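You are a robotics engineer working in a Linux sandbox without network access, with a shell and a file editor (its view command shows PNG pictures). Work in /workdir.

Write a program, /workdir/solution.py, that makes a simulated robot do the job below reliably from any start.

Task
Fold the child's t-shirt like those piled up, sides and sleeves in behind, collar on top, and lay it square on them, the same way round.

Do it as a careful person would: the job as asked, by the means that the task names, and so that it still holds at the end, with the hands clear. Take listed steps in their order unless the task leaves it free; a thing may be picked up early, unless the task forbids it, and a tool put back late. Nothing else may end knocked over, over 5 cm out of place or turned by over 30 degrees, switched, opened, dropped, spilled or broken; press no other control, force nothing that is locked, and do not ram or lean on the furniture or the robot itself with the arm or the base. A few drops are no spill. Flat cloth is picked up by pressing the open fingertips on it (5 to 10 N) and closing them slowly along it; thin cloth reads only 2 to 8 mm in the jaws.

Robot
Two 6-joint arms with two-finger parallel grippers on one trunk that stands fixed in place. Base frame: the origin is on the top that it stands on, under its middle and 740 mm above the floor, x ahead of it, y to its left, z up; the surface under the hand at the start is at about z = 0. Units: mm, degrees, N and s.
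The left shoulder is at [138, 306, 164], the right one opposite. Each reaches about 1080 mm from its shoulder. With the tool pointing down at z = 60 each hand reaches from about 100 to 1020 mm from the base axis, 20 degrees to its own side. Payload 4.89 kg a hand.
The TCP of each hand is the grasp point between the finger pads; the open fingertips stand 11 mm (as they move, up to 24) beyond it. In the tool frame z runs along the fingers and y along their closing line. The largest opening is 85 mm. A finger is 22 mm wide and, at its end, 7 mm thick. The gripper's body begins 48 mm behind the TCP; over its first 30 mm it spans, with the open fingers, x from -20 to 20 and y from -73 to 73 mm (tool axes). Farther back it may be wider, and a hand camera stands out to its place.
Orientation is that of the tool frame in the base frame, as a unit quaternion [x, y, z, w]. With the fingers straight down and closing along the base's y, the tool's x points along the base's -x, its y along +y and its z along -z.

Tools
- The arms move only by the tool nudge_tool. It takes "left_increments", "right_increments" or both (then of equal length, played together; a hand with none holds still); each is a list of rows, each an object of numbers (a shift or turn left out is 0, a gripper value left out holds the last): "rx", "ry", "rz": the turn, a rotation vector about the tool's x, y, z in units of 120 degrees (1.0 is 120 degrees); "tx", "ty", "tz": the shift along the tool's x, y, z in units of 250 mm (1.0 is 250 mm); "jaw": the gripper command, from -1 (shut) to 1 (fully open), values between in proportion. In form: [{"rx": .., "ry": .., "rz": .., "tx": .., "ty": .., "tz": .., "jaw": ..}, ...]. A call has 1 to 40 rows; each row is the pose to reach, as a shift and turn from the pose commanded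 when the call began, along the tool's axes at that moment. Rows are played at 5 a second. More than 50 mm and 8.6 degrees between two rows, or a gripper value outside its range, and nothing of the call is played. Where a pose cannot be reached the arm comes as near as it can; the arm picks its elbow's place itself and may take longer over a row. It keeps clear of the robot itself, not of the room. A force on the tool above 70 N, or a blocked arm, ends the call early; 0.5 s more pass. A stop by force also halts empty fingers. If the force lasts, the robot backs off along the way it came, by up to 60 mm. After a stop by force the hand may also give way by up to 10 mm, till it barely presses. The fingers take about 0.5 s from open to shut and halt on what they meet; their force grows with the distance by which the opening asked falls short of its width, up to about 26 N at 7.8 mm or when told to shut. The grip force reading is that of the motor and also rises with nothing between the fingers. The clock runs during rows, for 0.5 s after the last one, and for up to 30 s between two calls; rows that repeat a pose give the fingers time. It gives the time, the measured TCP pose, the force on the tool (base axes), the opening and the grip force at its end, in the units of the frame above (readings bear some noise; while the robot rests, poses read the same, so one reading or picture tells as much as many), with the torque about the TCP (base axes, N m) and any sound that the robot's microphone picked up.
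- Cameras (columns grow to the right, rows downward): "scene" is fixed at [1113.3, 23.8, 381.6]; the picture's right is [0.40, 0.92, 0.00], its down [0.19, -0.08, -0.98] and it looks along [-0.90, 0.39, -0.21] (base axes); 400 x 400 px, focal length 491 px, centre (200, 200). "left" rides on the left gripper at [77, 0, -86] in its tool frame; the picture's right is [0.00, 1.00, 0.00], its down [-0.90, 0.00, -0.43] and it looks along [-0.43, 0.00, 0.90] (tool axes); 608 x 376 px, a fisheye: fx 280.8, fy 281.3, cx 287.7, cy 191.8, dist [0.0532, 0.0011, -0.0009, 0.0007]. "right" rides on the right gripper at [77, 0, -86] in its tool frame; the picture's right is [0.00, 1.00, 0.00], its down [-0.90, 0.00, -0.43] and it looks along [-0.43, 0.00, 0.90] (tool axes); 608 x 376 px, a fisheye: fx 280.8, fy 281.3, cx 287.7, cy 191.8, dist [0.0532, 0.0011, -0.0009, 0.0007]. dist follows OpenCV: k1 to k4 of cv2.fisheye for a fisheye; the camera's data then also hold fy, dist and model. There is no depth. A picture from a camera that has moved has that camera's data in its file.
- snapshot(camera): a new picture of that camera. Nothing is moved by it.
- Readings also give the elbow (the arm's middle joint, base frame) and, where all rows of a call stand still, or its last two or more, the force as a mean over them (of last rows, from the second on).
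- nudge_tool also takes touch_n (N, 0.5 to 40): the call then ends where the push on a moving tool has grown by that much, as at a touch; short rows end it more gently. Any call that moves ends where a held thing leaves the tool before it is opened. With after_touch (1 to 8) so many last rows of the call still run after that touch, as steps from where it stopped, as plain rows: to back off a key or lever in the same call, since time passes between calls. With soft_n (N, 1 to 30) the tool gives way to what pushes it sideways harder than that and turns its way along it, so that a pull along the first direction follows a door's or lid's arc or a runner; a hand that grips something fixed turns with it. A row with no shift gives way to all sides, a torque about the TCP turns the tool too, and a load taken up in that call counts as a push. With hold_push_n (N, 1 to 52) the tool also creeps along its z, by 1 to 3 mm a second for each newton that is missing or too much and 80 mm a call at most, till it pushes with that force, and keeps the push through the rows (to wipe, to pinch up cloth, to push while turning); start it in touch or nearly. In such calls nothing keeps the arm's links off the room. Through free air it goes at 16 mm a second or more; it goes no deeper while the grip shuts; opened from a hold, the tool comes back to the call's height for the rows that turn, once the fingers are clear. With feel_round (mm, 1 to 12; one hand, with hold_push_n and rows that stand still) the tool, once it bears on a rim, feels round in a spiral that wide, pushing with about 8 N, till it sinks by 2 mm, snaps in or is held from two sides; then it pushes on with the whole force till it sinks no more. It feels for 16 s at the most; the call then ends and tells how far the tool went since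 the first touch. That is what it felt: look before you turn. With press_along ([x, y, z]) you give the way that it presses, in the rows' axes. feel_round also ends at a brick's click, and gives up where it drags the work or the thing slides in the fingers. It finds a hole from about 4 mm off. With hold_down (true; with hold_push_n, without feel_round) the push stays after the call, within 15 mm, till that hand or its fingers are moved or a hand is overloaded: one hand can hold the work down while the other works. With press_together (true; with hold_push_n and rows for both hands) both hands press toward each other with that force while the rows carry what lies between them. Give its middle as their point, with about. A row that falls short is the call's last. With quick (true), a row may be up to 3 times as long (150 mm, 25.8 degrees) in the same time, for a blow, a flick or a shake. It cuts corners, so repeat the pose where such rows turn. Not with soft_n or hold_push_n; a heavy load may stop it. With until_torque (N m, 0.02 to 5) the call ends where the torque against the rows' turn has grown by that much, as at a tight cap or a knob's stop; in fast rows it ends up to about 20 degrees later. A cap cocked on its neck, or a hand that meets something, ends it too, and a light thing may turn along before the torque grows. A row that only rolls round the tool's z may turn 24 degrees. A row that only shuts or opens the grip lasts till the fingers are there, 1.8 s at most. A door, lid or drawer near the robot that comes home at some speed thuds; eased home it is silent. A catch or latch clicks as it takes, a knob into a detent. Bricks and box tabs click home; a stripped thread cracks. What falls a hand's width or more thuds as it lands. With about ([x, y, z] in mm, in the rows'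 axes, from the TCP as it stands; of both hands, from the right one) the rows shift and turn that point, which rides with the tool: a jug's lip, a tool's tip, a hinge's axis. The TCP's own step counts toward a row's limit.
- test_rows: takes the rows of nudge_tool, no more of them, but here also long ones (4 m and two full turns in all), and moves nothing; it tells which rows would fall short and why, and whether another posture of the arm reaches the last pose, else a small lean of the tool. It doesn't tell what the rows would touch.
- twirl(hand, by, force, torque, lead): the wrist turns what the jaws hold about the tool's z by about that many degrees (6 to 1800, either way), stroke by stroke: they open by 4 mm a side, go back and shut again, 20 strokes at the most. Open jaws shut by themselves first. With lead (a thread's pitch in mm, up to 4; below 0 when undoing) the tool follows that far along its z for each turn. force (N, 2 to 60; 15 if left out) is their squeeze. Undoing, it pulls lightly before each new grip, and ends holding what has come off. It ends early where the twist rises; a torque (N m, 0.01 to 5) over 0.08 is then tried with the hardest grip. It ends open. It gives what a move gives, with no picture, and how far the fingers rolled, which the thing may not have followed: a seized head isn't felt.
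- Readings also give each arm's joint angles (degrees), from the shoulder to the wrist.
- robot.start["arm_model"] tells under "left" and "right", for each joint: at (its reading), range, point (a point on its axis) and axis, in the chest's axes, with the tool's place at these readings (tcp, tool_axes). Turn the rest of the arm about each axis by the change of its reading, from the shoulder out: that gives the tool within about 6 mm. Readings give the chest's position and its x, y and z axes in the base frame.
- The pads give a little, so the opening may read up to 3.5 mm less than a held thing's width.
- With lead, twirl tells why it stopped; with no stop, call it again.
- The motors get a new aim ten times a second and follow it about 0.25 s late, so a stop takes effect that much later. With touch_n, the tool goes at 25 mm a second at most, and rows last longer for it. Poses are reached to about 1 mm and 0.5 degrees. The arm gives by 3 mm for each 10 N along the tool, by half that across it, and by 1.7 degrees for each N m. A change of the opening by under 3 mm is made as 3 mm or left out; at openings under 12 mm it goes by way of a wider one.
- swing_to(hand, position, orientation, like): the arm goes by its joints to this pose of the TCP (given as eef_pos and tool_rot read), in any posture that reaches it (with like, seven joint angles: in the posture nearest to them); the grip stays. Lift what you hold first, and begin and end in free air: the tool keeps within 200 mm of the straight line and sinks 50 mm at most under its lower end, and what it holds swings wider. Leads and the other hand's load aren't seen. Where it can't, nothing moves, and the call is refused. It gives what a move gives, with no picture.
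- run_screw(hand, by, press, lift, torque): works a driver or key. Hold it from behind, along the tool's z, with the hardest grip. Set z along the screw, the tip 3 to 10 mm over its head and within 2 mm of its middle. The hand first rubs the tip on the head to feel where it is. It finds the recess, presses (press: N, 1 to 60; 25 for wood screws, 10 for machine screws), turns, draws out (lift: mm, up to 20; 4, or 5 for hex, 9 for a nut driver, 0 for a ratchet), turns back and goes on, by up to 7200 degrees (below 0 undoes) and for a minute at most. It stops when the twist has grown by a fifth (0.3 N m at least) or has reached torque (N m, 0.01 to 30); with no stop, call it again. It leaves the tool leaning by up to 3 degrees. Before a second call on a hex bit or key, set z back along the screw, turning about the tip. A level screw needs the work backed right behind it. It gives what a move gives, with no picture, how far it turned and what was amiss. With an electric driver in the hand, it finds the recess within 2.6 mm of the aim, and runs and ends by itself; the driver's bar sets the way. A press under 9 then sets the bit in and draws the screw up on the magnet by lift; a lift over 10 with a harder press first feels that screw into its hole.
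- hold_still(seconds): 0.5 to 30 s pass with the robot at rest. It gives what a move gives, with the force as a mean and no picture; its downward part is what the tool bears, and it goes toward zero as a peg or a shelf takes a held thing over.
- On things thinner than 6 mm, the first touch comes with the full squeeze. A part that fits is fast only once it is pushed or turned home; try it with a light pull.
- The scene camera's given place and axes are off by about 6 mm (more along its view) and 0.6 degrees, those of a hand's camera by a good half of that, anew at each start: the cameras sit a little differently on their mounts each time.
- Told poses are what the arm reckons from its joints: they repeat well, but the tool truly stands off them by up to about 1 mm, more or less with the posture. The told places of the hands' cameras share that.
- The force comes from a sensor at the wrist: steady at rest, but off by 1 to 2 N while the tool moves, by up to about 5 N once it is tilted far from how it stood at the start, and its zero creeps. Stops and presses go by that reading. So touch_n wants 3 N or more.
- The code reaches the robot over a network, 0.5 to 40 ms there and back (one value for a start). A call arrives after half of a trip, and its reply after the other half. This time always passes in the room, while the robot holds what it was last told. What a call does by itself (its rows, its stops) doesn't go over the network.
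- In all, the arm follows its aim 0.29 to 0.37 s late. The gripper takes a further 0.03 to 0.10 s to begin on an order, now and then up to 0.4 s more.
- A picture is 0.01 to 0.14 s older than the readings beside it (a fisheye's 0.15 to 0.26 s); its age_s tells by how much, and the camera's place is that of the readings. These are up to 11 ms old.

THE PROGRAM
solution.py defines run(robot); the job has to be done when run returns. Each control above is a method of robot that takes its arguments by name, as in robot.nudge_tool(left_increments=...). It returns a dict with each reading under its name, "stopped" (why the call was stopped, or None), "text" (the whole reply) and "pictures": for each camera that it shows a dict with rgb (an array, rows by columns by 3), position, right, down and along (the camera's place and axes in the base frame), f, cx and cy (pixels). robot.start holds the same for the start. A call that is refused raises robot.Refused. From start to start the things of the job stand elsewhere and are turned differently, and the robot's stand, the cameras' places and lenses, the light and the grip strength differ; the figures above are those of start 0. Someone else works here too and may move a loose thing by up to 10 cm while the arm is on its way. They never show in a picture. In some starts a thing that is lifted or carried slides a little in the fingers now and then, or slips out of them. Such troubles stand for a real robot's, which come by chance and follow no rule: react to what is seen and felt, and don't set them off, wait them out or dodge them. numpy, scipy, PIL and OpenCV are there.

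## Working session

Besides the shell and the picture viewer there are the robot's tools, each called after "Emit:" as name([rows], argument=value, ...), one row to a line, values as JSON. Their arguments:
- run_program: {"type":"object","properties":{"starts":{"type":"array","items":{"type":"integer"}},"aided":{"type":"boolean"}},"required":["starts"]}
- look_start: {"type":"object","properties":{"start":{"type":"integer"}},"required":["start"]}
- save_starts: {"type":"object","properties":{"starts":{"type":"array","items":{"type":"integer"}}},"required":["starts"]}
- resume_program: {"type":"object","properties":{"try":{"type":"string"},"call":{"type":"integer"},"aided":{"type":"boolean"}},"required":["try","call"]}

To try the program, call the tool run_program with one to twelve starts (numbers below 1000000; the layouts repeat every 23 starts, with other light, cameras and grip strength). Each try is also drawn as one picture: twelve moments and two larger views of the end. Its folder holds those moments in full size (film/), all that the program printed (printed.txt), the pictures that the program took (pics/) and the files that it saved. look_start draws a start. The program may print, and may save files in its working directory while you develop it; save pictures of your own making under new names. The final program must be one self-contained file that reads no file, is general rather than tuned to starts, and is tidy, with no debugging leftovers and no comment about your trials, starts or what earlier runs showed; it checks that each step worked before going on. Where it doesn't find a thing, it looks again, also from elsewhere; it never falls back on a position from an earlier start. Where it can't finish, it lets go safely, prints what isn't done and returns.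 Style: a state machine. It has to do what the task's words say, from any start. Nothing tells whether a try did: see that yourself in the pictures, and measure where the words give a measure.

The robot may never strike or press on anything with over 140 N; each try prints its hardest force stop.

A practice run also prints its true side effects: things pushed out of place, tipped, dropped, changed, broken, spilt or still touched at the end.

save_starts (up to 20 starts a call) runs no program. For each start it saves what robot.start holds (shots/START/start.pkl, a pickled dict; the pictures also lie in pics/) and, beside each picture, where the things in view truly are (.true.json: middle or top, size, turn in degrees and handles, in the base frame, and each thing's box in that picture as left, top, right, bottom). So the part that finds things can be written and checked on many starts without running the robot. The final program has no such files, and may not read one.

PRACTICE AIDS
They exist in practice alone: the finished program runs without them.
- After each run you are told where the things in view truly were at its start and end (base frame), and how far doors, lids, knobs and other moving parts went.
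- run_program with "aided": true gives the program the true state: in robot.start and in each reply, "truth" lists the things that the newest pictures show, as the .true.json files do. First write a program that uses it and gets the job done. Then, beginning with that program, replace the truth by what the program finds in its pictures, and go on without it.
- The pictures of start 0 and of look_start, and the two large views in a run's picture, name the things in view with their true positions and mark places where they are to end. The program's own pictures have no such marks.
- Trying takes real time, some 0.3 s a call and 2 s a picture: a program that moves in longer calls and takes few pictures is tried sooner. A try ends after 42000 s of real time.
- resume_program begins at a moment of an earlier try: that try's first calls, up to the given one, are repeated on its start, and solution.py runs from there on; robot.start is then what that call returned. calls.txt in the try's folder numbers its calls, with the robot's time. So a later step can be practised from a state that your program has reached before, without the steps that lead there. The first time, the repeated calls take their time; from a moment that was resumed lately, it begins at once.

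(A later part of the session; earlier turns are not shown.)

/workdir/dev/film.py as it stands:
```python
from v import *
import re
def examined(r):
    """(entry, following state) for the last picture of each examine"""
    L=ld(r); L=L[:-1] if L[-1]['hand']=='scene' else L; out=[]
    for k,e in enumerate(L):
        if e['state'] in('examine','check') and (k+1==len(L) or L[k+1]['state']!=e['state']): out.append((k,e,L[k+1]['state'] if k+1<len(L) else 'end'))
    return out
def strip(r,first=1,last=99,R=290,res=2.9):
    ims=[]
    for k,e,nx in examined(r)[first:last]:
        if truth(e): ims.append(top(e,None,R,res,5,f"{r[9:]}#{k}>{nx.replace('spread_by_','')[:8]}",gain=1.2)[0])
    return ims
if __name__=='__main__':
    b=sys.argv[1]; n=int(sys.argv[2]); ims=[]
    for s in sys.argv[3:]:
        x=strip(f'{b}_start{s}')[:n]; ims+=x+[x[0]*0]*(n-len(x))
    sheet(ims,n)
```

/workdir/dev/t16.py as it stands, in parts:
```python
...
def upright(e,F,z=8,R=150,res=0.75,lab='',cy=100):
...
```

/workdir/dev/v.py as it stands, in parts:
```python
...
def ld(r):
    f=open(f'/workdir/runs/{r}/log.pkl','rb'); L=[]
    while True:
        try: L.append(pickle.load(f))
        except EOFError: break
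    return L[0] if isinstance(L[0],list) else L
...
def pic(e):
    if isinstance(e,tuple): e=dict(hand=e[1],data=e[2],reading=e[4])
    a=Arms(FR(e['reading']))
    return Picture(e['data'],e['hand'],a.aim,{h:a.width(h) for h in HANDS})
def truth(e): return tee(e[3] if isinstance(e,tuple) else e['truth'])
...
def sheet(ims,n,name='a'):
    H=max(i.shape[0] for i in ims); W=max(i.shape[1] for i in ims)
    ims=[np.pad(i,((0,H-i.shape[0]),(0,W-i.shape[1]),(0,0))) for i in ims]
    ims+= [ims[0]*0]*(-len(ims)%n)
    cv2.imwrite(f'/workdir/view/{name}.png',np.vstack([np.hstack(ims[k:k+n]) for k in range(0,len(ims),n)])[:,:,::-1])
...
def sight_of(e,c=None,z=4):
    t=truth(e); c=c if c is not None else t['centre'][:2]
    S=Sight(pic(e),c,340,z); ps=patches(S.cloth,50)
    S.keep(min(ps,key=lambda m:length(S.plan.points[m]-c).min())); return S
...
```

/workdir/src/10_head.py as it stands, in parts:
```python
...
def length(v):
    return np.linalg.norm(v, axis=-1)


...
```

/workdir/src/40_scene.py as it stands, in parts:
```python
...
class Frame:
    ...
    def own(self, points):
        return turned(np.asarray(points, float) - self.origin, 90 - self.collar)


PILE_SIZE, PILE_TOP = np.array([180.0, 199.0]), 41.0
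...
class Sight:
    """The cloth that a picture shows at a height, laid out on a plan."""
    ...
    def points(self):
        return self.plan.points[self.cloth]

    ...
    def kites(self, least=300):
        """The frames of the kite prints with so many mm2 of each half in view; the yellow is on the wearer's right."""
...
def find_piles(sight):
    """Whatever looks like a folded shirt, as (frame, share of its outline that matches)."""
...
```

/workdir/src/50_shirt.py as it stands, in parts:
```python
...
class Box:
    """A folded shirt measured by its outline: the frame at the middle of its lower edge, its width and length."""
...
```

Emit:
run_program(starts=[161,162,163,164,165,166,167,170,178,179,172,174], aided=true)

```text
start 161: the program ran to its end; ended at 189 s after 88 calls; force stops 0; side effects: none; picture: runs/016_start161/film.png
truly, at the start (base frame, mm): small t-shirt middle [474.0, 533.0, 32.0], its own corners (two of the hem, then the upper outer ends) [[561.0, 481.0, 6.0], [511.0, 555.0, 2.0], [479.0, 635.0, 3.0], [428.0, 444.0, 1.0]], the middle of its top edge [380.0, 583.0, 9.0], 23% lying open
truly, at the end (base frame, mm): small t-shirt middle [713.0, 295.0, 52.0], its own corners (two of the hem, then the upper outer ends) [[605.0, 337.0, 55.0], [669.0, 395.0, 56.0], [662.0, 314.0, 48.0], [683.0, 311.0, 56.0]], the middle of its top edge [664.0, 366.0, 51.0], 31% lying open
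done: the shirt lies folded on the pile
survey draw_out ends corner cuffs hem tuck tuck fold_in_half stack check t=189

start 162: the program ran to its end; ended at 187 s after 88 calls; force stops 0; side effects: none; picture: runs/016_start162/film.png
truly, at the start (base frame, mm): small t-shirt middle [481.0, 508.0, 32.0], its own corners (two of the hem, then the upper outer ends) [[581.0, 496.0, 6.0], [505.0, 543.0, 2.0], [443.0, 602.0, 3.0], [476.0, 407.0, 1.0]], the middle of its top edge [375.0, 514.0, 9.0], 23% lying open
truly, at the end (base frame, mm): small t-shirt middle [673.0, 330.0, 52.0], its own corners (two of the hem, then the upper outer ends) [[568.0, 346.0, 52.0], [626.0, 441.0, 39.0], [630.0, 389.0, 46.0], [659.0, 376.0, 57.0]], the middle of its top edge [591.0, 361.0, 48.0], 30% lying open
done: the shirt lies folded on the pile
survey draw_out ends corner cuffs hem tuck tuck fold_in_half stack check t=186

start 163: the program ran to its end; ended at 212 s after 97 calls; force stops 0; side effects: none; picture: runs/016_start163/film.png
truly, at the start (base frame, mm): small t-shirt middle [529.0, 561.0, 32.0], its own corners (two of the hem, then the upper outer ends) [[616.0, 509.0, 6.0], [566.0, 583.0, 2.0], [534.0, 663.0, 3.0], [483.0, 472.0, 1.0]], the middle of its top edge [436.0, 611.0, 9.0], 23% lying open; folded t-shirt middle [688.0, 343.0, 30.0], turned 53.0 degrees; folded t-shirt middle [687.0, 338.0, 10.0], turned 52.0 degrees
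truly, at the end (base frame, mm): small t-shirt middle [713.0, 333.0, 54.0], its own corners (two of the hem, then the upper outer ends) [[625.0, 354.0, 47.0], [705.0, 422.0, 55.0], [697.0, 366.0, 63.0], [686.0, 360.0, 46.0]], the middle of its top edge [630.0, 387.0, 42.0], 28% lying open
stack: the left hand holds too little cloth
done: the shirt lies folded on the pile
survey draw_out ends corner cuffs hem tuck tuck fold_in_half stack recover stack check t=212

start 164: the program ran to its end; ended at 227 s after 106 calls; force stops 0; side effects: none; picture: runs/016_start164/film.png
truly, at the start (base frame, mm): small t-shirt middle [488.0, 551.0, 32.0], its own corners (two of the hem, then the upper outer ends) [[570.0, 492.0, 6.0], [526.0, 570.0, 2.0], [502.0, 652.0, 3.0], [434.0, 466.0, 1.0]], the middle of its top edge [399.0, 609.0, 9.0], 23% lying open
truly, at the end (base frame, mm): small t-shirt middle [703.0, 297.0, 54.0], its own corners (two of the hem, then the upper outer ends) [[598.0, 309.0, 50.0], [656.0, 395.0, 48.0], [686.0, 321.0, 70.0], [687.0, 310.0, 58.0]], the middle of its top edge [627.0, 348.0, 47.0], 29% lying open
stack: the left hand holds too little cloth
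stack: the left hand holds too little cloth
done: the shirt lies folded on the pile
survey draw_out ends corner cuffs hem tuck tuck fold_in_half stack recover stack recover stack check t=227

start 165: the program ran to its end; ended at 196 s after 88 calls; force stops 0; side effects: none; picture: runs/016_start165/film.png
truly, at the start (base frame, mm): small t-shirt middle [485.0, 547.0, 32.0], its own corners (two of the hem, then the upper outer ends) [[577.0, 504.0, 6.0], [519.0, 572.0, 2.0], [479.0, 648.0, 3.0], [448.0, 453.0, 1.0]], the middle of its top edge [386.0, 586.0, 9.0], 23% lying open
truly, at the end (base frame, mm): small t-shirt middle [720.0, 306.0, 54.0], its own corners (two of the hem, then the upper outer ends) [[660.0, 338.0, 65.0], [708.0, 413.0, 48.0], [687.0, 364.0, 46.0], [710.0, 355.0, 59.0]], the middle of its top edge [660.0, 373.0, 43.0], 28% lying open
done: the shirt lies folded on the pile
survey draw_out ends corner cuffs hem tuck tuck fold_in_half stack check t=196

start 166: the program ran to its end; ended at 229 s after 89 calls; force stops 0; side effects: none; picture: runs/016_start166/film.png
truly, at the start (base frame, mm): small t-shirt middle [522.0, -255.0, 32.0], its own corners (two of the hem, then the upper outer ends) [[447.0, -323.0, 6.0], [532.0, -296.0, 2.0], [618.0, -290.0, 3.0], [450.0, -184.0, 1.0]], the middle of its top edge [597.0, -180.0, 9.0], 23% lying open; folded t-shirt middle [330.0, -500.0, 30.0], turned -48.0 degrees; folded t-shirt middle [326.0, -500.0, 10.0], turned -49.0 degrees
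truly, at the end (base frame, mm): small t-shirt middle [331.0, -513.0, 52.0], its own corners (two of the hem, then the upper outer ends) [[378.0, -407.0, 55.0], [451.0, -508.0, 47.0], [363.0, -469.0, 46.0], [359.0, -473.0, 55.0]], the middle of its top edge [395.0, -463.0, 47.0], 30% lying open; folded t-shirt middle [330.0, -500.0, 30.0], turned -48.0 degrees; folded t-shirt middle [326.0, -500.0, 10.0], turned -49.0 degrees
done: the shirt lies folded on the pile
survey draw_out ends cuffs hem tuck tuck fold_in_half stack check t=229

start 167: the program ran to its end; ended at 223 s after 98 calls; force stops 0; side effects: none; picture: runs/016_start167/film.png
truly, at the start (base frame, mm): small t-shirt middle [623.0, -423.0, 32.0], its own corners (two of the hem, then the upper outer ends) [[554.0, -498.0, 6.0], [636.0, -464.0, 2.0], [721.0, -449.0, 3.0], [544.0, -360.0, 1.0]], the middle of its top edge [690.0, -342.0, 9.0], 23% lying open; folded t-shirt middle [397.0, -633.0, 30.0], turned -46.0 degrees; folded t-shirt middle [393.0, -634.0, 10.0], turned -48.0 degrees
truly, at the end (base frame, mm): small t-shirt middle [390.0, -649.0, 53.0], its own corners (two of the hem, then the upper outer ends) [[397.0, -571.0, 55.0], [508.0, -671.0, 47.0], [419.0, -609.0, 63.0], [452.0, -639.0, 55.0]], the middle of its top edge [451.0, -565.0, 42.0], 30% lying open; folded t-shirt middle [399.0, -632.0, 30.0], turned -46.0 degrees; folded t-shirt middle [395.0, -632.0, 10.0], turned -48.0 degrees
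stack: the right hand holds too little cloth
done: the shirt lies folded on the pile
survey draw_out ends corner cuffs hem tuck tuck fold_in_half stack recover stack check t=222

start 170: the program ran to its end; ended at 347 s after 147 calls; force stops 0; side effects: none; picture: runs/016_start170/film.png
truly, at the start (base frame, mm): small t-shirt middle [602.0, -412.0, 32.0], its own corners (two of the hem, then the upper outer ends) [[556.0, -503.0, 6.0], [626.0, -448.0, 2.0], [703.0, -410.0, 3.0], [509.0, -373.0, 1.0]], the middle of its top edge [644.0, -315.0, 9.0], 23% lying open; folded t-shirt middle [404.0, -604.0, 30.0], turned -44.0 degrees; folded t-shirt middle [401.0, -604.0, 10.0], turned -46.0 degrees
truly, at the end (base frame, mm): small t-shirt middle [404.0, -608.0, 54.0], its own corners (two of the hem, then the upper outer ends) [[459.0, -521.0, 55.0], [502.0, -569.0, 50.0], [443.0, -639.0, 68.0], [425.0, -597.0, 60.0]], the middle of its top edge [459.0, -539.0, 55.0], 25% lying open; folded t-shirt middle [404.0, -604.0, 30.0], turned -44.0 degrees; folded t-shirt middle [401.0, -604.0, 10.0], turned -46.0 degrees
done: the shirt lies folded on the pile
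survey draw_out ends corner cuffs hem tuck tuck draw_out ends corner cuffs hem tuck tuck fold_in_half stack check t=348

start 178: the program ran to its end; ended at 345 s after 134 calls; force stops 0; side effects: none; picture: runs/016_start178/film.png
truly, at the start (base frame, mm): small t-shirt middle [515.0, -282.0, 32.0], its own corners (two of the hem, then the upper outer ends) [[448.0, -358.0, 6.0], [530.0, -322.0, 2.0], [614.0, -306.0, 3.0], [436.0, -220.0, 1.0]], the middle of its top edge [581.0, -199.0, 9.0], 23% lying open; folded t-shirt middle [285.0, -494.0, 30.0], turned -53.0 degrees; folded t-shirt middle [281.0, -496.0, 10.0], turned -54.0 degrees
truly, at the end (base frame, mm): small t-shirt middle [382.0, -5.0, 13.0], its own corners (two of the hem, then the upper outer ends) [[242.0, -8.0, 2.0], [420.0, 88.0, 9.0], [419.0, 28.0, 29.0], [353.0, 42.0, 5.0]], the middle of its top edge [320.0, 72.0, 2.0], 32% lying open; folded t-shirt middle [285.0, -494.0, 30.0], turned -53.0 degrees; folded t-shirt middle [281.0, -496.0, 10.0], turned -54.0 degrees
stack: the left hand holds too little cloth
stack: the left hand holds too little cloth
stack: the left hand holds too little cloth
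turn_packet: the left hand holds too little cloth
not done: the shirt is not folded and on the pile
survey draw_out ends corner cuffs corner cuffs cuffs hem tuck tuck fold_in_half stack recover stack recover stack recover turn_packet TIMEOUT t=345

start 179: the program ran to its end; ended at 226 s after 90 calls; force stops 0; side effects: none; picture: runs/016_start179/film.png
truly, at the start (base frame, mm): small t-shirt middle [535.0, -257.0, 32.0], its own corners (two of the hem, then the upper outer ends) [[457.0, -321.0, 6.0], [544.0, -299.0, 2.0], [629.0, -296.0, 3.0], [467.0, -183.0, 1.0]], the middle of its top edge [613.0, -185.0, 9.0], 23% lying open; folded t-shirt middle [294.0, -487.0, 30.0], turned -42.0 degrees; folded t-shirt middle [290.0, -487.0, 10.0], turned -43.0 degrees
truly, at the end (base frame, mm): small t-shirt middle [291.0, -486.0, 52.0], its own corners (two of the hem, then the upper outer ends) [[303.0, -352.0, 33.0], [418.0, -471.0, 42.0], [325.0, -447.0, 47.0], [335.0, -441.0, 46.0]], the middle of its top edge [353.0, -435.0, 48.0], 31% lying open; folded t-shirt middle [294.0, -487.0, 30.0], turned -42.0 degrees; folded t-shirt middle [290.0, -487.0, 10.0], turned -43.0 degrees
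check: the left hand fell short
done: the shirt lies folded on the pile
survey draw_out ends cuffs hem tuck tuck fold_in_half stack check recover check t=226

start 172: the program ran to its end; ended at 334 s after 108 calls; force stops 1, the hardest at 82 N; side effects: none; picture: runs/016_start172/film.png
truly, at the start (base frame, mm): small t-shirt middle [189.0, 210.0, 32.0], its own corners (two of the hem, then the upper outer ends) [[270.0, 149.0, 6.0], [228.0, 228.0, 2.0], [205.0, 311.0, 3.0], [134.0, 126.0, 1.0]], the middle of its top edge [102.0, 270.0, 9.0], 23% lying open; folded t-shirt middle [385.0, 43.0, 30.0], turned 26.0 degrees; folded t-shirt middle [388.0, 38.0, 10.0], turned 25.0 degrees
truly, at the end (base frame, mm): small t-shirt middle [208.0, -134.0, 7.0], its own corners (two of the hem, then the upper outer ends) [[421.0, -90.0, 4.0], [271.0, -342.0, 4.0], [44.0, -246.0, 10.0], [210.0, 69.0, 14.0]], the middle of its top edge [229.0, -155.0, 21.0], 65% lying open
spread_by_corner: the arms have no room for the move
draw_out: stopped in row 14 (right hand): the force on the tool passed its limit at 82 N (the readings are from after the stop); the commanded pose is now the measured one
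draw_out: the arms have no room for the move
not done: the shirt is not folded and on the pile
survey draw_out ends corner cuffs corner cuffs recover draw_out recover draw_out recover draw_out ends corner cuffs cuffs TIMEOUT t=334

start 174: the program ran to its end; ended at 334 s after 95 calls; force stops 0; side effects: none; picture: runs/016_start174/film.png
truly, at the start (base frame, mm): small t-shirt middle [208.0, 184.0, 32.0], its own corners (two of the hem, then the upper outer ends) [[298.0, 136.0, 6.0], [244.0, 207.0, 2.0], [208.0, 285.0, 3.0], [166.0, 92.0, 1.0]], the middle of its top edge [112.0, 229.0, 9.0], 23% lying open; folded t-shirt middle [420.0, 58.0, 30.0], turned 47.0 degrees; folded t-shirt middle [420.0, 55.0, 10.0], turned 46.0 degrees
truly, at the end (base frame, mm): small t-shirt middle [189.0, -104.0, 12.0], its own corners (two of the hem, then the upper outer ends) [[293.0, -54.0, 20.0], [152.0, 117.0, 2.0], [155.0, -95.0, 1.0], [292.0, -219.0, 6.0]], the middle of its top edge [154.0, -248.0, 3.0], 55% lying open
spread_by_ends: the arms have no room for the move
spread_by_cuffs: the arms have no room for the move
spread_by_ends: the arms have no room for the move
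spread_by_ends: the arms have no room for the move
draw_out: the arms have no room for the move
not done: the shirt is not folded and on the pile
survey draw_out ends recover draw_out ends cuffs recover corner cuffs corner cuffs draw_out ends recover draw_out ends recover draw_out recover TIMEOUT t=334
```

```bash
cd /workdir; for n in 161 162 163 164 165 166 167 170 178 179; do echo "--- $n"; grep -E "^(Box|Sheet|ON PILE|SETBACK|TEST|TEXT)" runs/016_start$n/dev.txt | tail -9 | cut -c1-200; done; cat dev/t16.py; cat dev/t17.py
```

```text
--- 161
Sheet {'frame': ([520.0, -77.0], 137.6), 'kite': [-1.0, -3.0], 'lack': -0.0, 'excess': [8.0, 9.0], 'loose': [], 'stray': 9.0} True
Sheet {'frame': ([530.0, -71.0], 138.8), 'kite': [8.0, -1.0], 'lack': 6.0, 'excess': [7.0, 13.0], 'loose': [], 'stray': 7.0} True
Sheet {'frame': ([524.0, -76.0], 137.8), 'kite': [13.0, 1.0], 'lack': 1.0, 'excess': [6.0, 14.0], 'loose': [], 'stray': 0} True
Box {'frame': ([525.0, -77.0], 137.9), 'width': 166.0, 'length': 390.0, 'kite': [13.0, 282.0], 'excess': 4.0, 'lack': 3.0} 
Box {'frame': ([450.0, -68.0], 136.1), 'width': 183.0, 'length': 195.0, 'kite': [14.0, 80.0], 'excess': 8.0, 'lack': 8.0} 
Box {'frame': ([764.0, 221.0], 130.2), 'width': 191.0, 'length': 196.0, 'kite': [16.0, 71.0], 'excess': 7.0, 'lack': 10.0} 
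ON PILE [1. 4.] -1.2
--- 162
Sheet {'frame': ([512.0, -84.0], 133.6), 'kite': [-4.0, -4.0], 'lack': 0.0, 'excess': [11.0, 9.0], 'loose': [], 'stray': 11.0} True
Sheet {'frame': ([527.0, -76.0], 136.0), 'kite': [-0.0, -1.0], 'lack': 2.0, 'excess': [10.0, 12.0], 'loose': [], 'stray': 10.0} True
Sheet {'frame': ([526.0, -79.0], 135.6), 'kite': [-1.0, 3.0], 'lack': 4.0, 'excess': [13.0, 15.0], 'loose': [], 'stray': 0} True
Box {'frame': ([526.0, -81.0], 134.7), 'width': 151.0, 'length': 395.0, 'kite': [-4.0, 284.0], 'excess': 8.0, 'lack': 3.0} 
Box {'frame': ([451.0, -43.0], 150.5), 'width': 169.0, 'length': 199.0, 'kite': [-6.0, 86.0], 'excess': 9.0, 'lack': 8.0} 
Box {'frame': ([757.0, 277.0], 148.0), 'width': 191.0, 'length': 200.0, 'kite': [-14.0, 78.0], 'excess': 13.0, 'lack': 14.0} 
ON PILE [5. 3.] 1.9
--- 163
Sheet {'frame': ([529.0, -74.0], 136.3), 'kite': [2.0, -1.0], 'lack': -1.0, 'excess': [10.0, 11.0], 'loose': [], 'stray': 11.0} True
Sheet {'frame': ([543.0, -61.0], 138.3), 'kite': [4.0, 0.0], 'lack': 2.0, 'excess': [11.0, 11.0], 'loose': [], 'stray': 11.0} True
Sheet {'frame': ([541.0, -67.0], 138.5), 'kite': [-2.0, 3.0], 'lack': 4.0, 'excess': [17.0, 9.0], 'loose': [], 'stray': 0} True
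Box {'frame': ([540.0, -69.0], 137.8), 'width': 149.0, 'length': 390.0, 'kite': [-4.0, 284.0], 'excess': 8.0, 'lack': 5.0} 
Box {'frame': ([471.0, -79.0], 139.6), 'width': 168.0, 'length': 210.0, 'kite': [-6.0, 105.0], 'excess': 8.0, 'lack': 8.0} 
SETBACK the left hand holds too little cloth
Box {'frame': ([447.0, -64.0], 140.2), 'width': 168.0, 'length': 205.0, 'kite': [-5.0, 102.0], 'excess': 10.0, 'lack': 10.0} 
Box {'frame': ([788.0, 269.0], 140.3), 'width': 173.0, 'length': 212.0, 'kite': [-2.0, 95.0], 'excess': 14.0, 'lack': 9.0} 
ON PILE [  5. -15.] -2.6
--- 164
Sheet {'frame': ([463.0, -115.0], 126.9), 'kite': [7.0, 5.0], 'lack': 7.0, 'excess': [9.0, 14.0], 'loose': [], 'stray': 0} True
Box {'frame': ([465.0, -116.0], 126.7), 'width': 153.0, 'length': 398.0, 'kite': [5.0, 287.0], 'excess': 13.0, 'lack': 6.0} 
Box {'frame': ([458.0, -73.0], 135.2), 'width': 175.0, 'length': 197.0, 'kite': [2.0, 85.0], 'excess': 11.0, 'lack': 12.0} 
SETBACK the left hand holds too little cloth
Box {'frame': ([459.0, -63.0], 135.3), 'width': 170.0, 'length': 187.0, 'kite': [1.0, 79.0], 'excess': 14.0, 'lack': 11.0} 
SETBACK the left hand holds too little cloth
Box {'frame': ([446.0, -54.0], 134.0), 'width': 173.0, 'length': 189.0, 'kite': [1.0, 80.0], 'excess': 13.0, 'lack': 10.0} 
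Box {'frame': ([779.0, 241.0], 145.3), 'width': 185.0, 'length': 200.0, 'kite': [4.0, 84.0], 'excess': 15.0, 'lack': 10.0} 
ON PILE [1. 9.] 2.4
--- 165
Sheet {'frame': ([524.0, -81.0], 134.5), 'kite': [2.0, -3.0], 'lack': 0.0, 'excess': [9.0, 11.0], 'loose': [], 'stray': 11.0} True
Sheet {'frame': ([531.0, -76.0], 137.5), 'kite': [11.0, -1.0], 'lack': 6.0, 'excess': [9.0, 17.0], 'loose': [], 'stray': 9.0} True
Sheet {'frame': ([534.0, -73.0], 138.2), 'kite': [9.0, 4.0], 'lack': 7.0, 'excess': [11.0, 15.0], 'loose': [], 'stray': 0} True
Box {'frame': ([536.0, -75.0], 138.1), 'width': 147.0, 'length': 394.0, 'kite': [9.0, 286.0], 'excess': 7.0, 'lack': 6.0} 
Box {'frame': ([461.0, -78.0], 132.0), 'width': 169.0, 'length': 209.0, 'kite': [4.0, 94.0], 'excess': 11.0, 'lack': 11.0} 
Box {'frame': ([780.0, 226.0], 128.0), 'width': 168.0, 'length': 205.0, 'kite': [4.0, 92.0], 'excess': 13.0, 'lack': 7.0} 
ON PILE [1. 4.] -0.7
--- 166
Sheet {'frame': ([304.0, -237.0], 86.2), 'kite': [-9.0, -14.0], 'lack': 145.0, 'excess': [12.0, 15.0], 'loose': [], 'stray': 15.0} True
Sheet {'frame': ([437.0, -76.0], 148.3), 'kite': [-9.0, -20.0], 'lack': 28.0, 'excess': [35.0, 19.0], 'loose': [], 'stray': 35.0} True
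Sheet {'frame': ([548.0, -134.0], 164.6), 'kite': [-2.0, -4.0], 'lack': 1.0, 'excess': [5.0, 10.0], 'loose': [], 'stray': 10.0} True
Sheet {'frame': ([558.0, -101.0], 169.7), 'kite': [4.0, -6.0], 'lack': 5.0, 'excess': [5.0, 12.0], 'loose': [], 'stray': 5.0} True
Sheet {'frame': ([557.0, -119.0], 166.1), 'kite': [8.0, -2.0], 'lack': 6.0, 'excess': [15.0, 14.0], 'loose': [], 'stray': 0} True
Box {'frame': ([555.0, -126.0], 164.2), 'width': 166.0, 'length': 389.0, 'kite': [5.0, 278.0], 'excess': 9.0, 'lack': 9.0} 
Box {'frame': ([385.0, -110.0], 105.3), 'width': 181.0, 'length': 197.0, 'kite': [6.0, 83.0], 'excess': 13.0, 'lack': 10.0} 
Box {'frame': ([256.0, -565.0], 36.8), 'width': 192.0, 'length': 192.0, 'kite': [9.0, 74.0], 'excess': 16.0, 'lack': 13.0} 
ON PILE [ 6. -0.] -5.2
--- 167
Sheet {'frame': ([178.0, -200.0], 44.1), 'kite': [-5.0, -5.0], 'lack': 1.0, 'excess': [8.0, 6.0], 'loose': [], 'stray': 8.0} True
Sheet {'frame': ([180.0, -202.0], 40.7), 'kite': [1.0, -2.0], 'lack': 5.0, 'excess': [10.0, 11.0], 'loose': [], 'stray': 10.0} True
Sheet {'frame': ([176.0, -203.0], 40.5), 'kite': [-3.0, 3.0], 'lack': 7.0, 'excess': [9.0, 11.0], 'loose': [], 'stray': 0} True
Box {'frame': ([174.0, -202.0], 39.5), 'width': 149.0, 'length': 387.0, 'kite': [-6.0, 283.0], 'excess': 7.0, 'lack': 5.0} 
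Box {'frame': ([254.0, -111.0], 44.8), 'width': 179.0, 'length': 207.0, 'kite': [-8.0, 104.0], 'excess': 10.0, 'lack': 14.0} 
SETBACK the right hand holds too little cloth
Box {'frame': ([252.0, -100.0], 39.6), 'width': 180.0, 'length': 203.0, 'kite': [-7.0, 99.0], 'excess': 8.0, 'lack': 13.0} 
Box {'frame': ([324.0, -716.0], 43.7), 'width': 181.0, 'length': 209.0, 'kite': [-12.0, 106.0], 'excess': 12.0, 'lack': 11.0} 
ON PILE [4. 0.] 0.3
--- 170
Sheet {'frame': ([67.0, 4.0], -30.0), 'kite': [-7.0, -14.0], 'lack': 176.0, 'excess': [15.0, 0.0], 'loose': [], 'stray': 15.0} False
Sheet {'frame': ([207.0, -27.0], -35.7), 'kite': [18.0, -12.0], 'lack': 26.0, 'excess': [1.0, 6.0], 'loose': [], 'stray': 6.0} False
Sheet {'frame': ([224.0, -260.0], 42.8), 'kite': [3.0, -6.0], 'lack': 10.0, 'excess': [5.0, 14.0], 'loose': [], 'stray': 14.0} True
Sheet {'frame': ([238.0, -278.0], 46.4), 'kite': [8.0, 1.0], 'lack': 8.0, 'excess': [1.0, 15.0], 'loose': [], 'stray': 1.0} True
Sheet {'frame': ([248.0, -292.0], 48.0), 'kite': [1.0, 4.0], 'lack': 4.0, 'excess': [5.0, 13.0], 'loose': [], 'stray': 0} True
Box {'frame': ([249.0, -292.0], 48.2), 'width': 143.0, 'length': 388.0, 'kite': [1.0, 284.0], 'excess': 5.0, 'lack': 4.0} 
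Box {'frame': ([295.0, -91.0], 46.4), 'width': 152.0, 'length': 189.0, 'kite': [-4.0, 86.0], 'excess': 5.0, 'lack': 4.0} 
Box {'frame': ([345.0, -668.0], 45.0), 'width': 162.0, 'length': 192.0, 'kite': [-1.0, 77.0], 'excess': 8.0, 'lack': 5.0} 
ON PILE [-5.  7.] -1.2
--- 178
Box {'frame': ([549.0, -137.0], 166.8), 'width': 150.0, 'length': 375.0, 'kite': [-6.0, 275.0], 'excess': 9.0, 'lack': 5.0} 
Box {'frame': ([425.0, -106.0], 119.3), 'width': 202.0, 'length': 201.0, 'kite': [2.0, 98.0], 'excess': 20.0, 'lack': 18.0} 
SETBACK the left hand holds too little cloth
Box {'frame': ([435.0, -89.0], 126.2), 'width': 193.0, 'length': 197.0, 'kite': [4.0, 94.0], 'excess': 20.0, 'lack': 17.0} 
SETBACK the left hand holds too little cloth
Box {'frame': ([418.0, -88.0], 118.6), 'width': 199.0, 'length': 192.0, 'kite': [3.0, 89.0], 'excess': 22.0, 'lack': 17.0} 
SETBACK the left hand holds too little cloth
Box {'frame': ([427.0, -77.0], 125.4), 'width': 193.0, 'length': 189.0, 'kite': [4.0, 87.0], 'excess': 19.0, 'lack': 15.0} 
SETBACK the left hand holds too little cloth
--- 179
Sheet {'frame': ([542.0, -139.0], 164.0), 'kite': [-4.0, -8.0], 'lack': 2.0, 'excess': [6.0, 6.0], 'loose': [], 'stray': 6.0} True
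Sheet {'frame': ([546.0, -124.0], 166.0), 'kite': [-0.0, -5.0], 'lack': 4.0, 'excess': [5.0, 6.0], 'loose': [], 'stray': 5.0} True
Sheet {'frame': ([550.0, -123.0], 165.6), 'kite': [-2.0, -1.0], 'lack': 6.0, 'excess': [11.0, 9.0], 'loose': [], 'stray': 0} True
Box {'frame': ([550.0, -124.0], 165.2), 'width': 151.0, 'length': 385.0, 'kite': [-3.0, 279.0], 'excess': 5.0, 'lack': 5.0} 
Box {'frame': ([369.0, -94.0], 124.1), 'width': 160.0, 'length': 193.0, 'kite': [-4.0, 81.0], 'excess': 9.0, 'lack': 7.0} 
TEXT clock: 217.3 left_eef_pos: [343.5, -521.3, 175.6] left_tool_rot: [0.366, 0.839, -0.397, -0.064] left_contact_force: [-2.6, -2.4, 2.5] left_moment: [0.45, -0.44, 0.06] left_width: 30.4 left_grip_f
SETBACK the left hand fell short
Box {'frame': ([224.0, -551.0], 42.7), 'width': 190.0, 'length': 194.0, 'kite': [2.0, 71.0], 'excess': 17.0, 'lack': 13.0} 
ON PILE [ 3. -0.] -5.6
from v import *
from film import examined
def upright(e,F,z=8,R=150,res=0.75,lab='',cy=100):
    P=pic(e); g=np.stack(np.meshgrid(np.arange(-R,R,res),np.arange(R,-R,-res)+cy),-1); W=F.place(g)
    u,v=np.moveaxis(P.pixels(at_height(W,z)).astype(np.float32),-1,0); im=u8(cv2.remap(P.rgb,u,v,cv2.INTER_CUBIC)*1.3)
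    def q(p): return (int((p[0]+R)/res),int((R+cy-p[1])/res))
    t=truth(e)
    if t:
      for p,n in zip(t['own_corners']+[t['neck']],['h0','h1','s2','s3','n']):
        cv2.circle(im,q(F.own(p[:2])),2,(255,255,0),-1); cv2.putText(im,n+':%d'%p[2],q(F.own(p[:2])),0,.4,(255,255,255))
    for x in(-90,90): cv2.line(im,q((x,-20)),q((x,0)),(255,0,0)); cv2.line(im,q((x,200)),q((x,220)),(255,0,0))
    cv2.putText(im,lab,(3,15),0,.5,(255,255,0)); return im
if __name__=='__main__':
  ims=[]
  for s in sys.argv[2:]:
    r=f'{sys.argv[1]}_start{s}'; L=ld(r); ex=examined(r)
    for k,e,nx in ex:
        prev=[x['state'] for x in L[:k] if x['state']!='examine']
        if prev and prev[-1] in('fold_in_half','turn_packet','stack') and truth(e):
            S=sight_of(e,z=5 if e['state']=='examine' else 46); K=S.kites()
            if K:
                B=Box(S,K[0]); t=truth(e); print(s,k,round(B.width),round(B.length),{a:b for a,b in t.items() if a in('size','top_z','lies_open')})
                ims.append(upright(e,B.frame,S.z+3,lab=f'{s}#{k} w{B.width:.0f} l{B.length:.0f}'))
  sheet(ims,5)
from v import *
from film import examined
from t16 import upright
def profile(S,F,ys):
    Q=F.own(S.plan.points[S.cloth]); out=[]
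    for y in ys:
        r=Q[abs(Q[:,1]-y)<3,0]; out.append('%4d/%3d'%(r.min()-1,r.max()+1) if len(r) else '    -   ')
    return ' '.join(out)
ims=[]
for s in sys.argv[2:]:
    r=f'{sys.argv[1]}_start{s}'; L=ld(r); ex=examined(r)
    for k,e,nx in ex:
        prev=[x['state'] for x in L[:k] if x['state']!='examine']
        if not truth(e) or not prev: continue
        if prev[-1] in('tuck_side',) or nx=='tuck_side':
            n=0 if prev[-1]!='tuck_side' else 1 if prev[-3]!='tuck_side' else 2
            S=sight_of(e,z=5); K=S.kites(); F=Sheet(S,K[0],[1,-1][:n]).frame; t=truth(e)
            print(s,'tuck',n,profile(S,F,(15,60,120,180,240,290,330)),'kite',F.own(K[0].origin).round(),[F.own(c[:2]).round().astype(int).tolist() for c in t['own_corners']+[t['neck']]],t['top_z'])
            ims.append(upright(e,F,6,230,1.4,f'{s}#{k}',190))
        if prev[-1] in('fold_in_half','stack'):
            S=sight_of(e,z=12 if prev[-1]!='stack' else 53); K=S.kites(); F=Box(S,K[0]).frame
            print(s,'half  ',' '*26,profile(S,F,(12,60,110,150)))
sheet(ims,6)
```

View /workdir/runs/016_start161/film.png

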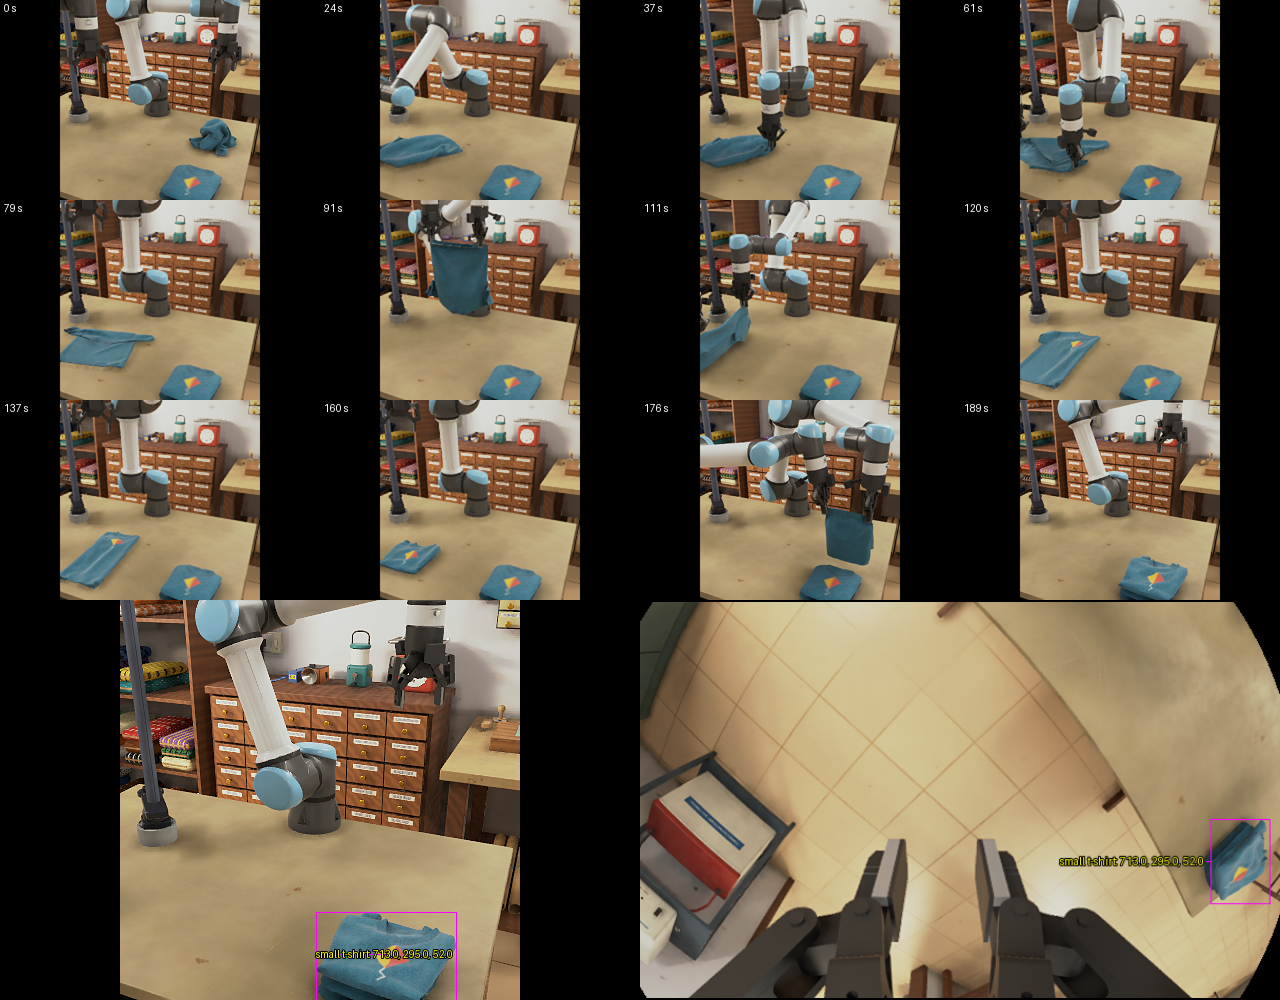

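```bash
cd /workdir/dev; cat > fin.py <<'EOF'
from v import *
from t16 import upright
import re
def pile_of(L):
    for e in L[::-1]:
        if e['state']=='stack' and e['hand']!='scene':
            S=Sight(pic(e),(450,0),800,PILE_TOP-5); P=[p for p in find_piles(S) if p[1]>.7]
            eye=e['data']['position']
            if P and eye[2]>380:
                F=min(P,key=lambda p:length(p[0].origin-eye[:2]))[0]
                return find_piles(Sight(pic(e),F.origin,260,PILE_TOP-5))[0][0]
if __name__=='__main__':
  ims=[]
  for s in sys.argv[2:]:
    r=f'{sys.argv[1]}_start{s}'; L=ld(r); E=[e for e in L if e['state']=='check' and e['hand']!='scene']
    if not E: continue
    e=E[-1]; F=pile_of(L); t=truth(e); R=150; res=.8
    im=upright(e,F,55,R,res,s,0)
    def q(p): return (int((p[0]+R)/res),int((R-p[1])/res))
    cv2.rectangle(im,q((-90,99.5)),q((90,-99.5)),(255,255,0),1)
    ims.append(im)
    if t: print(s,{a:b for a,b in t.items() if a in('size','top_z','lies_open','yaw')},F.own(t['centre'][:2]).round(),[F.own(c[:2]).round().astype(int).tolist() for c in t['own_corners']+[t['neck']]])
  sheet(ims,4 if len(ims)>9 else 3)
EOF
rm -f ../view/a.png; python fin.py 016 161 162 163 164 165 166 167 170 179
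```

```text
161 {'top_z': 73.0, 'lies_open': 0.31} [10. -5.] [[-43, 98], [43, 99], [-16, 43], [-2, 27], [20, 81]]
162 {'top_z': 76.0, 'lies_open': 0.3} [5. 3.] [[-40, 99], [71, 104], [30, 71], [36, 40], [-15, 88]]
163 {'top_z': 75.0, 'lies_open': 0.28} [  6. -21.] [[-30, 61], [72, 39], [23, 11], [11, 16], [-1, 77]]
164 {'top_z': 77.0, 'lies_open': 0.29} [4. 3.] [[-50, 94], [54, 99], [13, 31], [5, 23], [-1, 94]]
165 {'top_z': 80.0, 'lies_open': 0.28} [3. 1.] [[-24, 63], [61, 92], [14, 67], [26, 46], [-2, 91]]
166 {'top_z': 71.0, 'lies_open': 0.3} [ 9. -5.] [[-38, 101], [86, 87], [-2, 48], [-2, 42], [15, 76]]
167 {'top_z': 76.0, 'lies_open': 0.3} [  2. -10.] [[-50, 49], [99, 60], [-8, 38], [37, 42], [-17, 92]]
170 {'top_z': 79.0, 'lies_open': 0.25} [-6. -4.] [[-27, 96], [38, 92], [44, 0], [2, 18], [-14, 83]]
179 {'top_z': 76.0, 'lies_open': 0.31} [ 0. -3.] [[-80, 105], [85, 93], [0, 49], [3, 60], [13, 76]]
```

View /workdir/view/a.png

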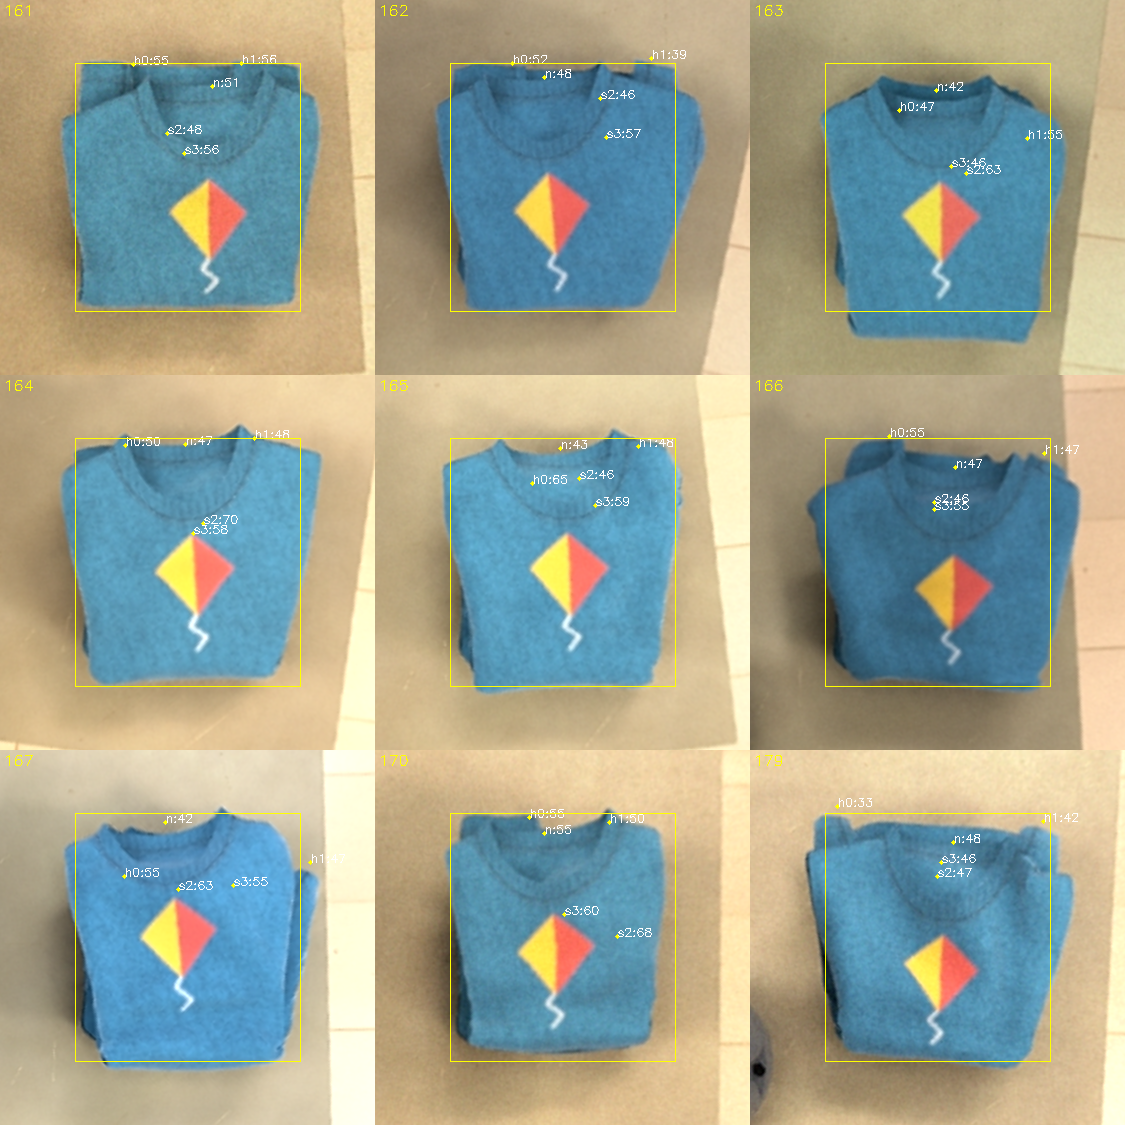

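```bash
cd /workdir/dev; cat > prof.py <<'EOF'
from v import *
from film import examined
from t16 import upright
def profile(S,F,ys):
    Q=F.own(S.points()); out=[]
    for y in ys:
        r=Q[abs(Q[:,1]-y)<3,0]; out.append('%3d'%(r.max()-r.min()+2) if len(r) else '  -')
    return ' '.join(out)+' max%3d'%(np.ptp(Q[:,0])+2)
if __name__=='__main__':
  ims=[]
  for s in sys.argv[2:]:
    r=f'{sys.argv[1]}_start{s}'; L=ld(r); ex=examined(r); out=[]; pics=[]
    for k,e,nx in ex:
        prev=[x['state'] for x in L[:k] if x['state']!='examine']; t=truth(e)
        if not t or not prev: continue
        if nx=='fold_in_half':
            S=sight_of(e,z=6); F=Box(S,S.kites()[0]).frame
            out=['strip '+profile(S,F,(15,90,180,260,330))+' h%s'%[int(F.own(c[:2])[0]) for c in t['own_corners']]]; pics=[upright(e,F,6,215,1.7,f'{s}#{k}',190)]
        elif (prev[-1] in('fold_in_half','stack')) and len(out)<3:
            S=sight_of(e,z=18 if e['state']=='examine' else 60); F=Box(S,S.kites()[0]).frame
            if e['state']=='examine' and len(out)>1: continue
            out.append(('half ' if e['state']=='examine' else 'pile ')+profile(S,F,(15,60,110,150))+' h%s'%[int(F.own(c[:2])[0]) for c in t['own_corners']]); pics.append(upright(e,F,S.z,215/1.7,1.,f'{s}#{k}',100))
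    print(s,' | '.join(out)); ims+=pics+[np.zeros((9,9,3),np.uint8)]*(3-len(pics))
  sheet(ims,6)
EOF
rm -f ../view/a.png; python prof.py 016 161 162 163 164 165 166 167 170 178 179; cat t18.py; for n in 163 164 167 178 161; do echo $n; grep -A7 "== stack" ../runs/016_start$n/dev.txt | grep -E "rows=14" | cut -c1-170; done
```

```text
161 strip 164 164 166 163 167 max170 h[-40, 21, -51, 14] | half 166 174 190 195 max196 h[-66, 49, -24, 4] | pile 169 180 197 192 max203 h[-45, 40, -16, -2]
162 strip 158 153 150 147 153 max161 h[-35, 23, -46, 37] | half 150 158 174 176 max182 h[-61, 39, -18, 44] | pile 151 173 205 210 max213 h[-40, 70, 28, 32]
163 strip 159 149 142 145 147 max159 h[-30, 26, 32, 13] | half 146 158 175 180 max182 h[-37, 60, 22, 7] | pile 147 164 178 190 max195 h[-36, 66, 18, 6]
164 strip 169 156 148 145 148 max170 h[-47, 13, 7, 13] | half 147 161 184 192 max192 h[-70, 55, 37, 13] | pile 154 170 192 203 max206 h[-46, 57, 12, 4]
165 strip 157 149 143 138 143 max159 h[-24, 31, -30, 24] | half 144 152 175 190 max190 h[-58, 54, 9, 29] | pile 146 161 177 187 max189 h[-24, 59, 12, 25]
166 strip 175 169 156 158 170 max179 h[-65, 21, -52, 18] | half 155 169 192 200 max201 h[-76, 65, -21, 5] | pile 165 181 202 193 max214 h[-53, 70, -12, -11]
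167 strip 153 153 145 144 151 max161 h[-28, 17, -5, 20] | half 149 163 185 188 max197 h[-62, 78, 5, 32] | pile 149 170 187 200 max202 h[-53, 95, -11, 33]
170 strip 150 143 139 140 145 max151 h[-13, 33, 43, 7] | half 143 149 157 159 max162 h[-32, 41, 43, 4] | pile 151 156 166 173 max173 h[-22, 41, 50, 7]
178 strip 164 157 146 140 144 max166 h[-47, 18, 41, 8] | half 152 183 216 209 max234 h[-109, 91, 54, 10]
179 strip 161 153 145 144 151 max161 h[-33, 15, -23, 33] | half 147 153 166 171 max175 h[-53, 49, -22, 34] | pile 156 177 201 211 max213 h[-91, 73, -7, -4]
from v import *
ims=[]
for s in sys.argv[3:]:
    for k,e in enumerate(ld(f'{sys.argv[1]}_start{s}')):
        if e['hand']=='scene' and e['state'] in sys.argv[2].split(','):
            d=e['data']; r=e['reading']; p=(np.array(r['left_eef_pos'])+r['right_eef_pos'])/2; p[2]=p[2]*0.6
            q=np.array([d['right'],d['down'],d['along']])@(p-d['position']); c=np.array([d['cx'],d['cy']])+d['f']*q[:2]/q[2]; z=400/(d['f']*380/q[2])
            im=cv2.warpAffine(np.asarray(d['rgb']),np.array([[z,0,200-z*c[0]],[0,z,200-z*c[1]]]),(400,400),flags=cv2.INTER_CUBIC)
            cv2.putText(im,f'{s}#{k}{e["state"][:5]}',(3,15),0,.5,(255,255,0)); ims.append(im)
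sheet(ims,5)
163
80 t=174.2 real=2821 rows=14 |l [492, 0, 38] w2.2 g37 F[-0.8, -1.0, -0.9] |r [400, -114, 38] w4.3 g38 F[0.2, -0.4, -0.4] 
89 t=192.2 real=3030 rows=14 |l [467, 16, 38] w7.6 g7 F[-0.9, -1.0, 0.5] |r [376, -99, 37] w6.1 g12 F[0.7, -0.3, -0.1] 
164
80 t=170.6 real=2922 rows=14 |l [487, 3, 37] w3.5 g32 F[0.2, 0.4, -0.3] |r [380, -103, 38] w1.6 g32 F[0.3, 0.5, -0.5] 
89 t=190.6 real=3111 rows=14 |l [487, 12, 36] w2.7 g9 F[0.0, 0.3, 0.5] |r [383, -91, 38] w6.5 g10 F[0.5, 0.4, 0.0] 
98 t=209.1 real=3348 rows=14 |l [476, 22, 36] w5.1 g5 F[-0.2, 0.0, 0.3] |r [368, -81, 37] w5.9 g9 F[0.1, 0.3, -0.3] 
167
76 t=175.1 real=2595 rows=14 |l [401, 520, 406] w29.4 g0 F[-1.3, 0.9, -0.5] |r [386, -632, 352] w85.1 g0 F[0.0, 1.1, -0.8] 
81 t=185.3 real=2788 rows=14 |l [224, -30, 38] w6.1 g12 F[-0.2, 0.2, 0.4] |r [333, -140, 38] w3.2 g10 F[0.0, 1.1, -0.7] 
85 t=194.6 real=2861 rows=14 |l [400, 520, 406] w45.1 g0 F[-1.3, 0.5, 0.1] |r [384, -638, 351] w84.8 g0 F[0.9, 1.4, 0.0] 
90 t=203.4 real=2972 rows=14 |l [229, -16, 37] w5.8 g6 F[-0.4, 0.5, -0.2] |r [328, -137, 38] w4.8 g38 F[-0.1, 0.9, -0.6] 
178
101 t=259.7 real=4052 rows=14 |l [328, -118, 38] w0.0 g23 F[0.2, -0.4, -0.5] |r [485, -36, 37] w4.0 g31 F[0.4, 0.5, 0.2] 
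111 t=283.4 real=4189 rows=14 |l [344, -110, 38] w2.8 g31 F[0.4, 0.1, -0.9] |r [486, -10, 37] w2.0 g31 F[-0.3, 1.2, 0.3] 
161
80 t=170.8 real=2606 rows=14 |l [479, 13, 38] w6.5 g20 F[0.4, -0.1, -0.9] |r [371, -101, 40] w5.7 g5 F[-0.3, 0.7, 0.1] 
```

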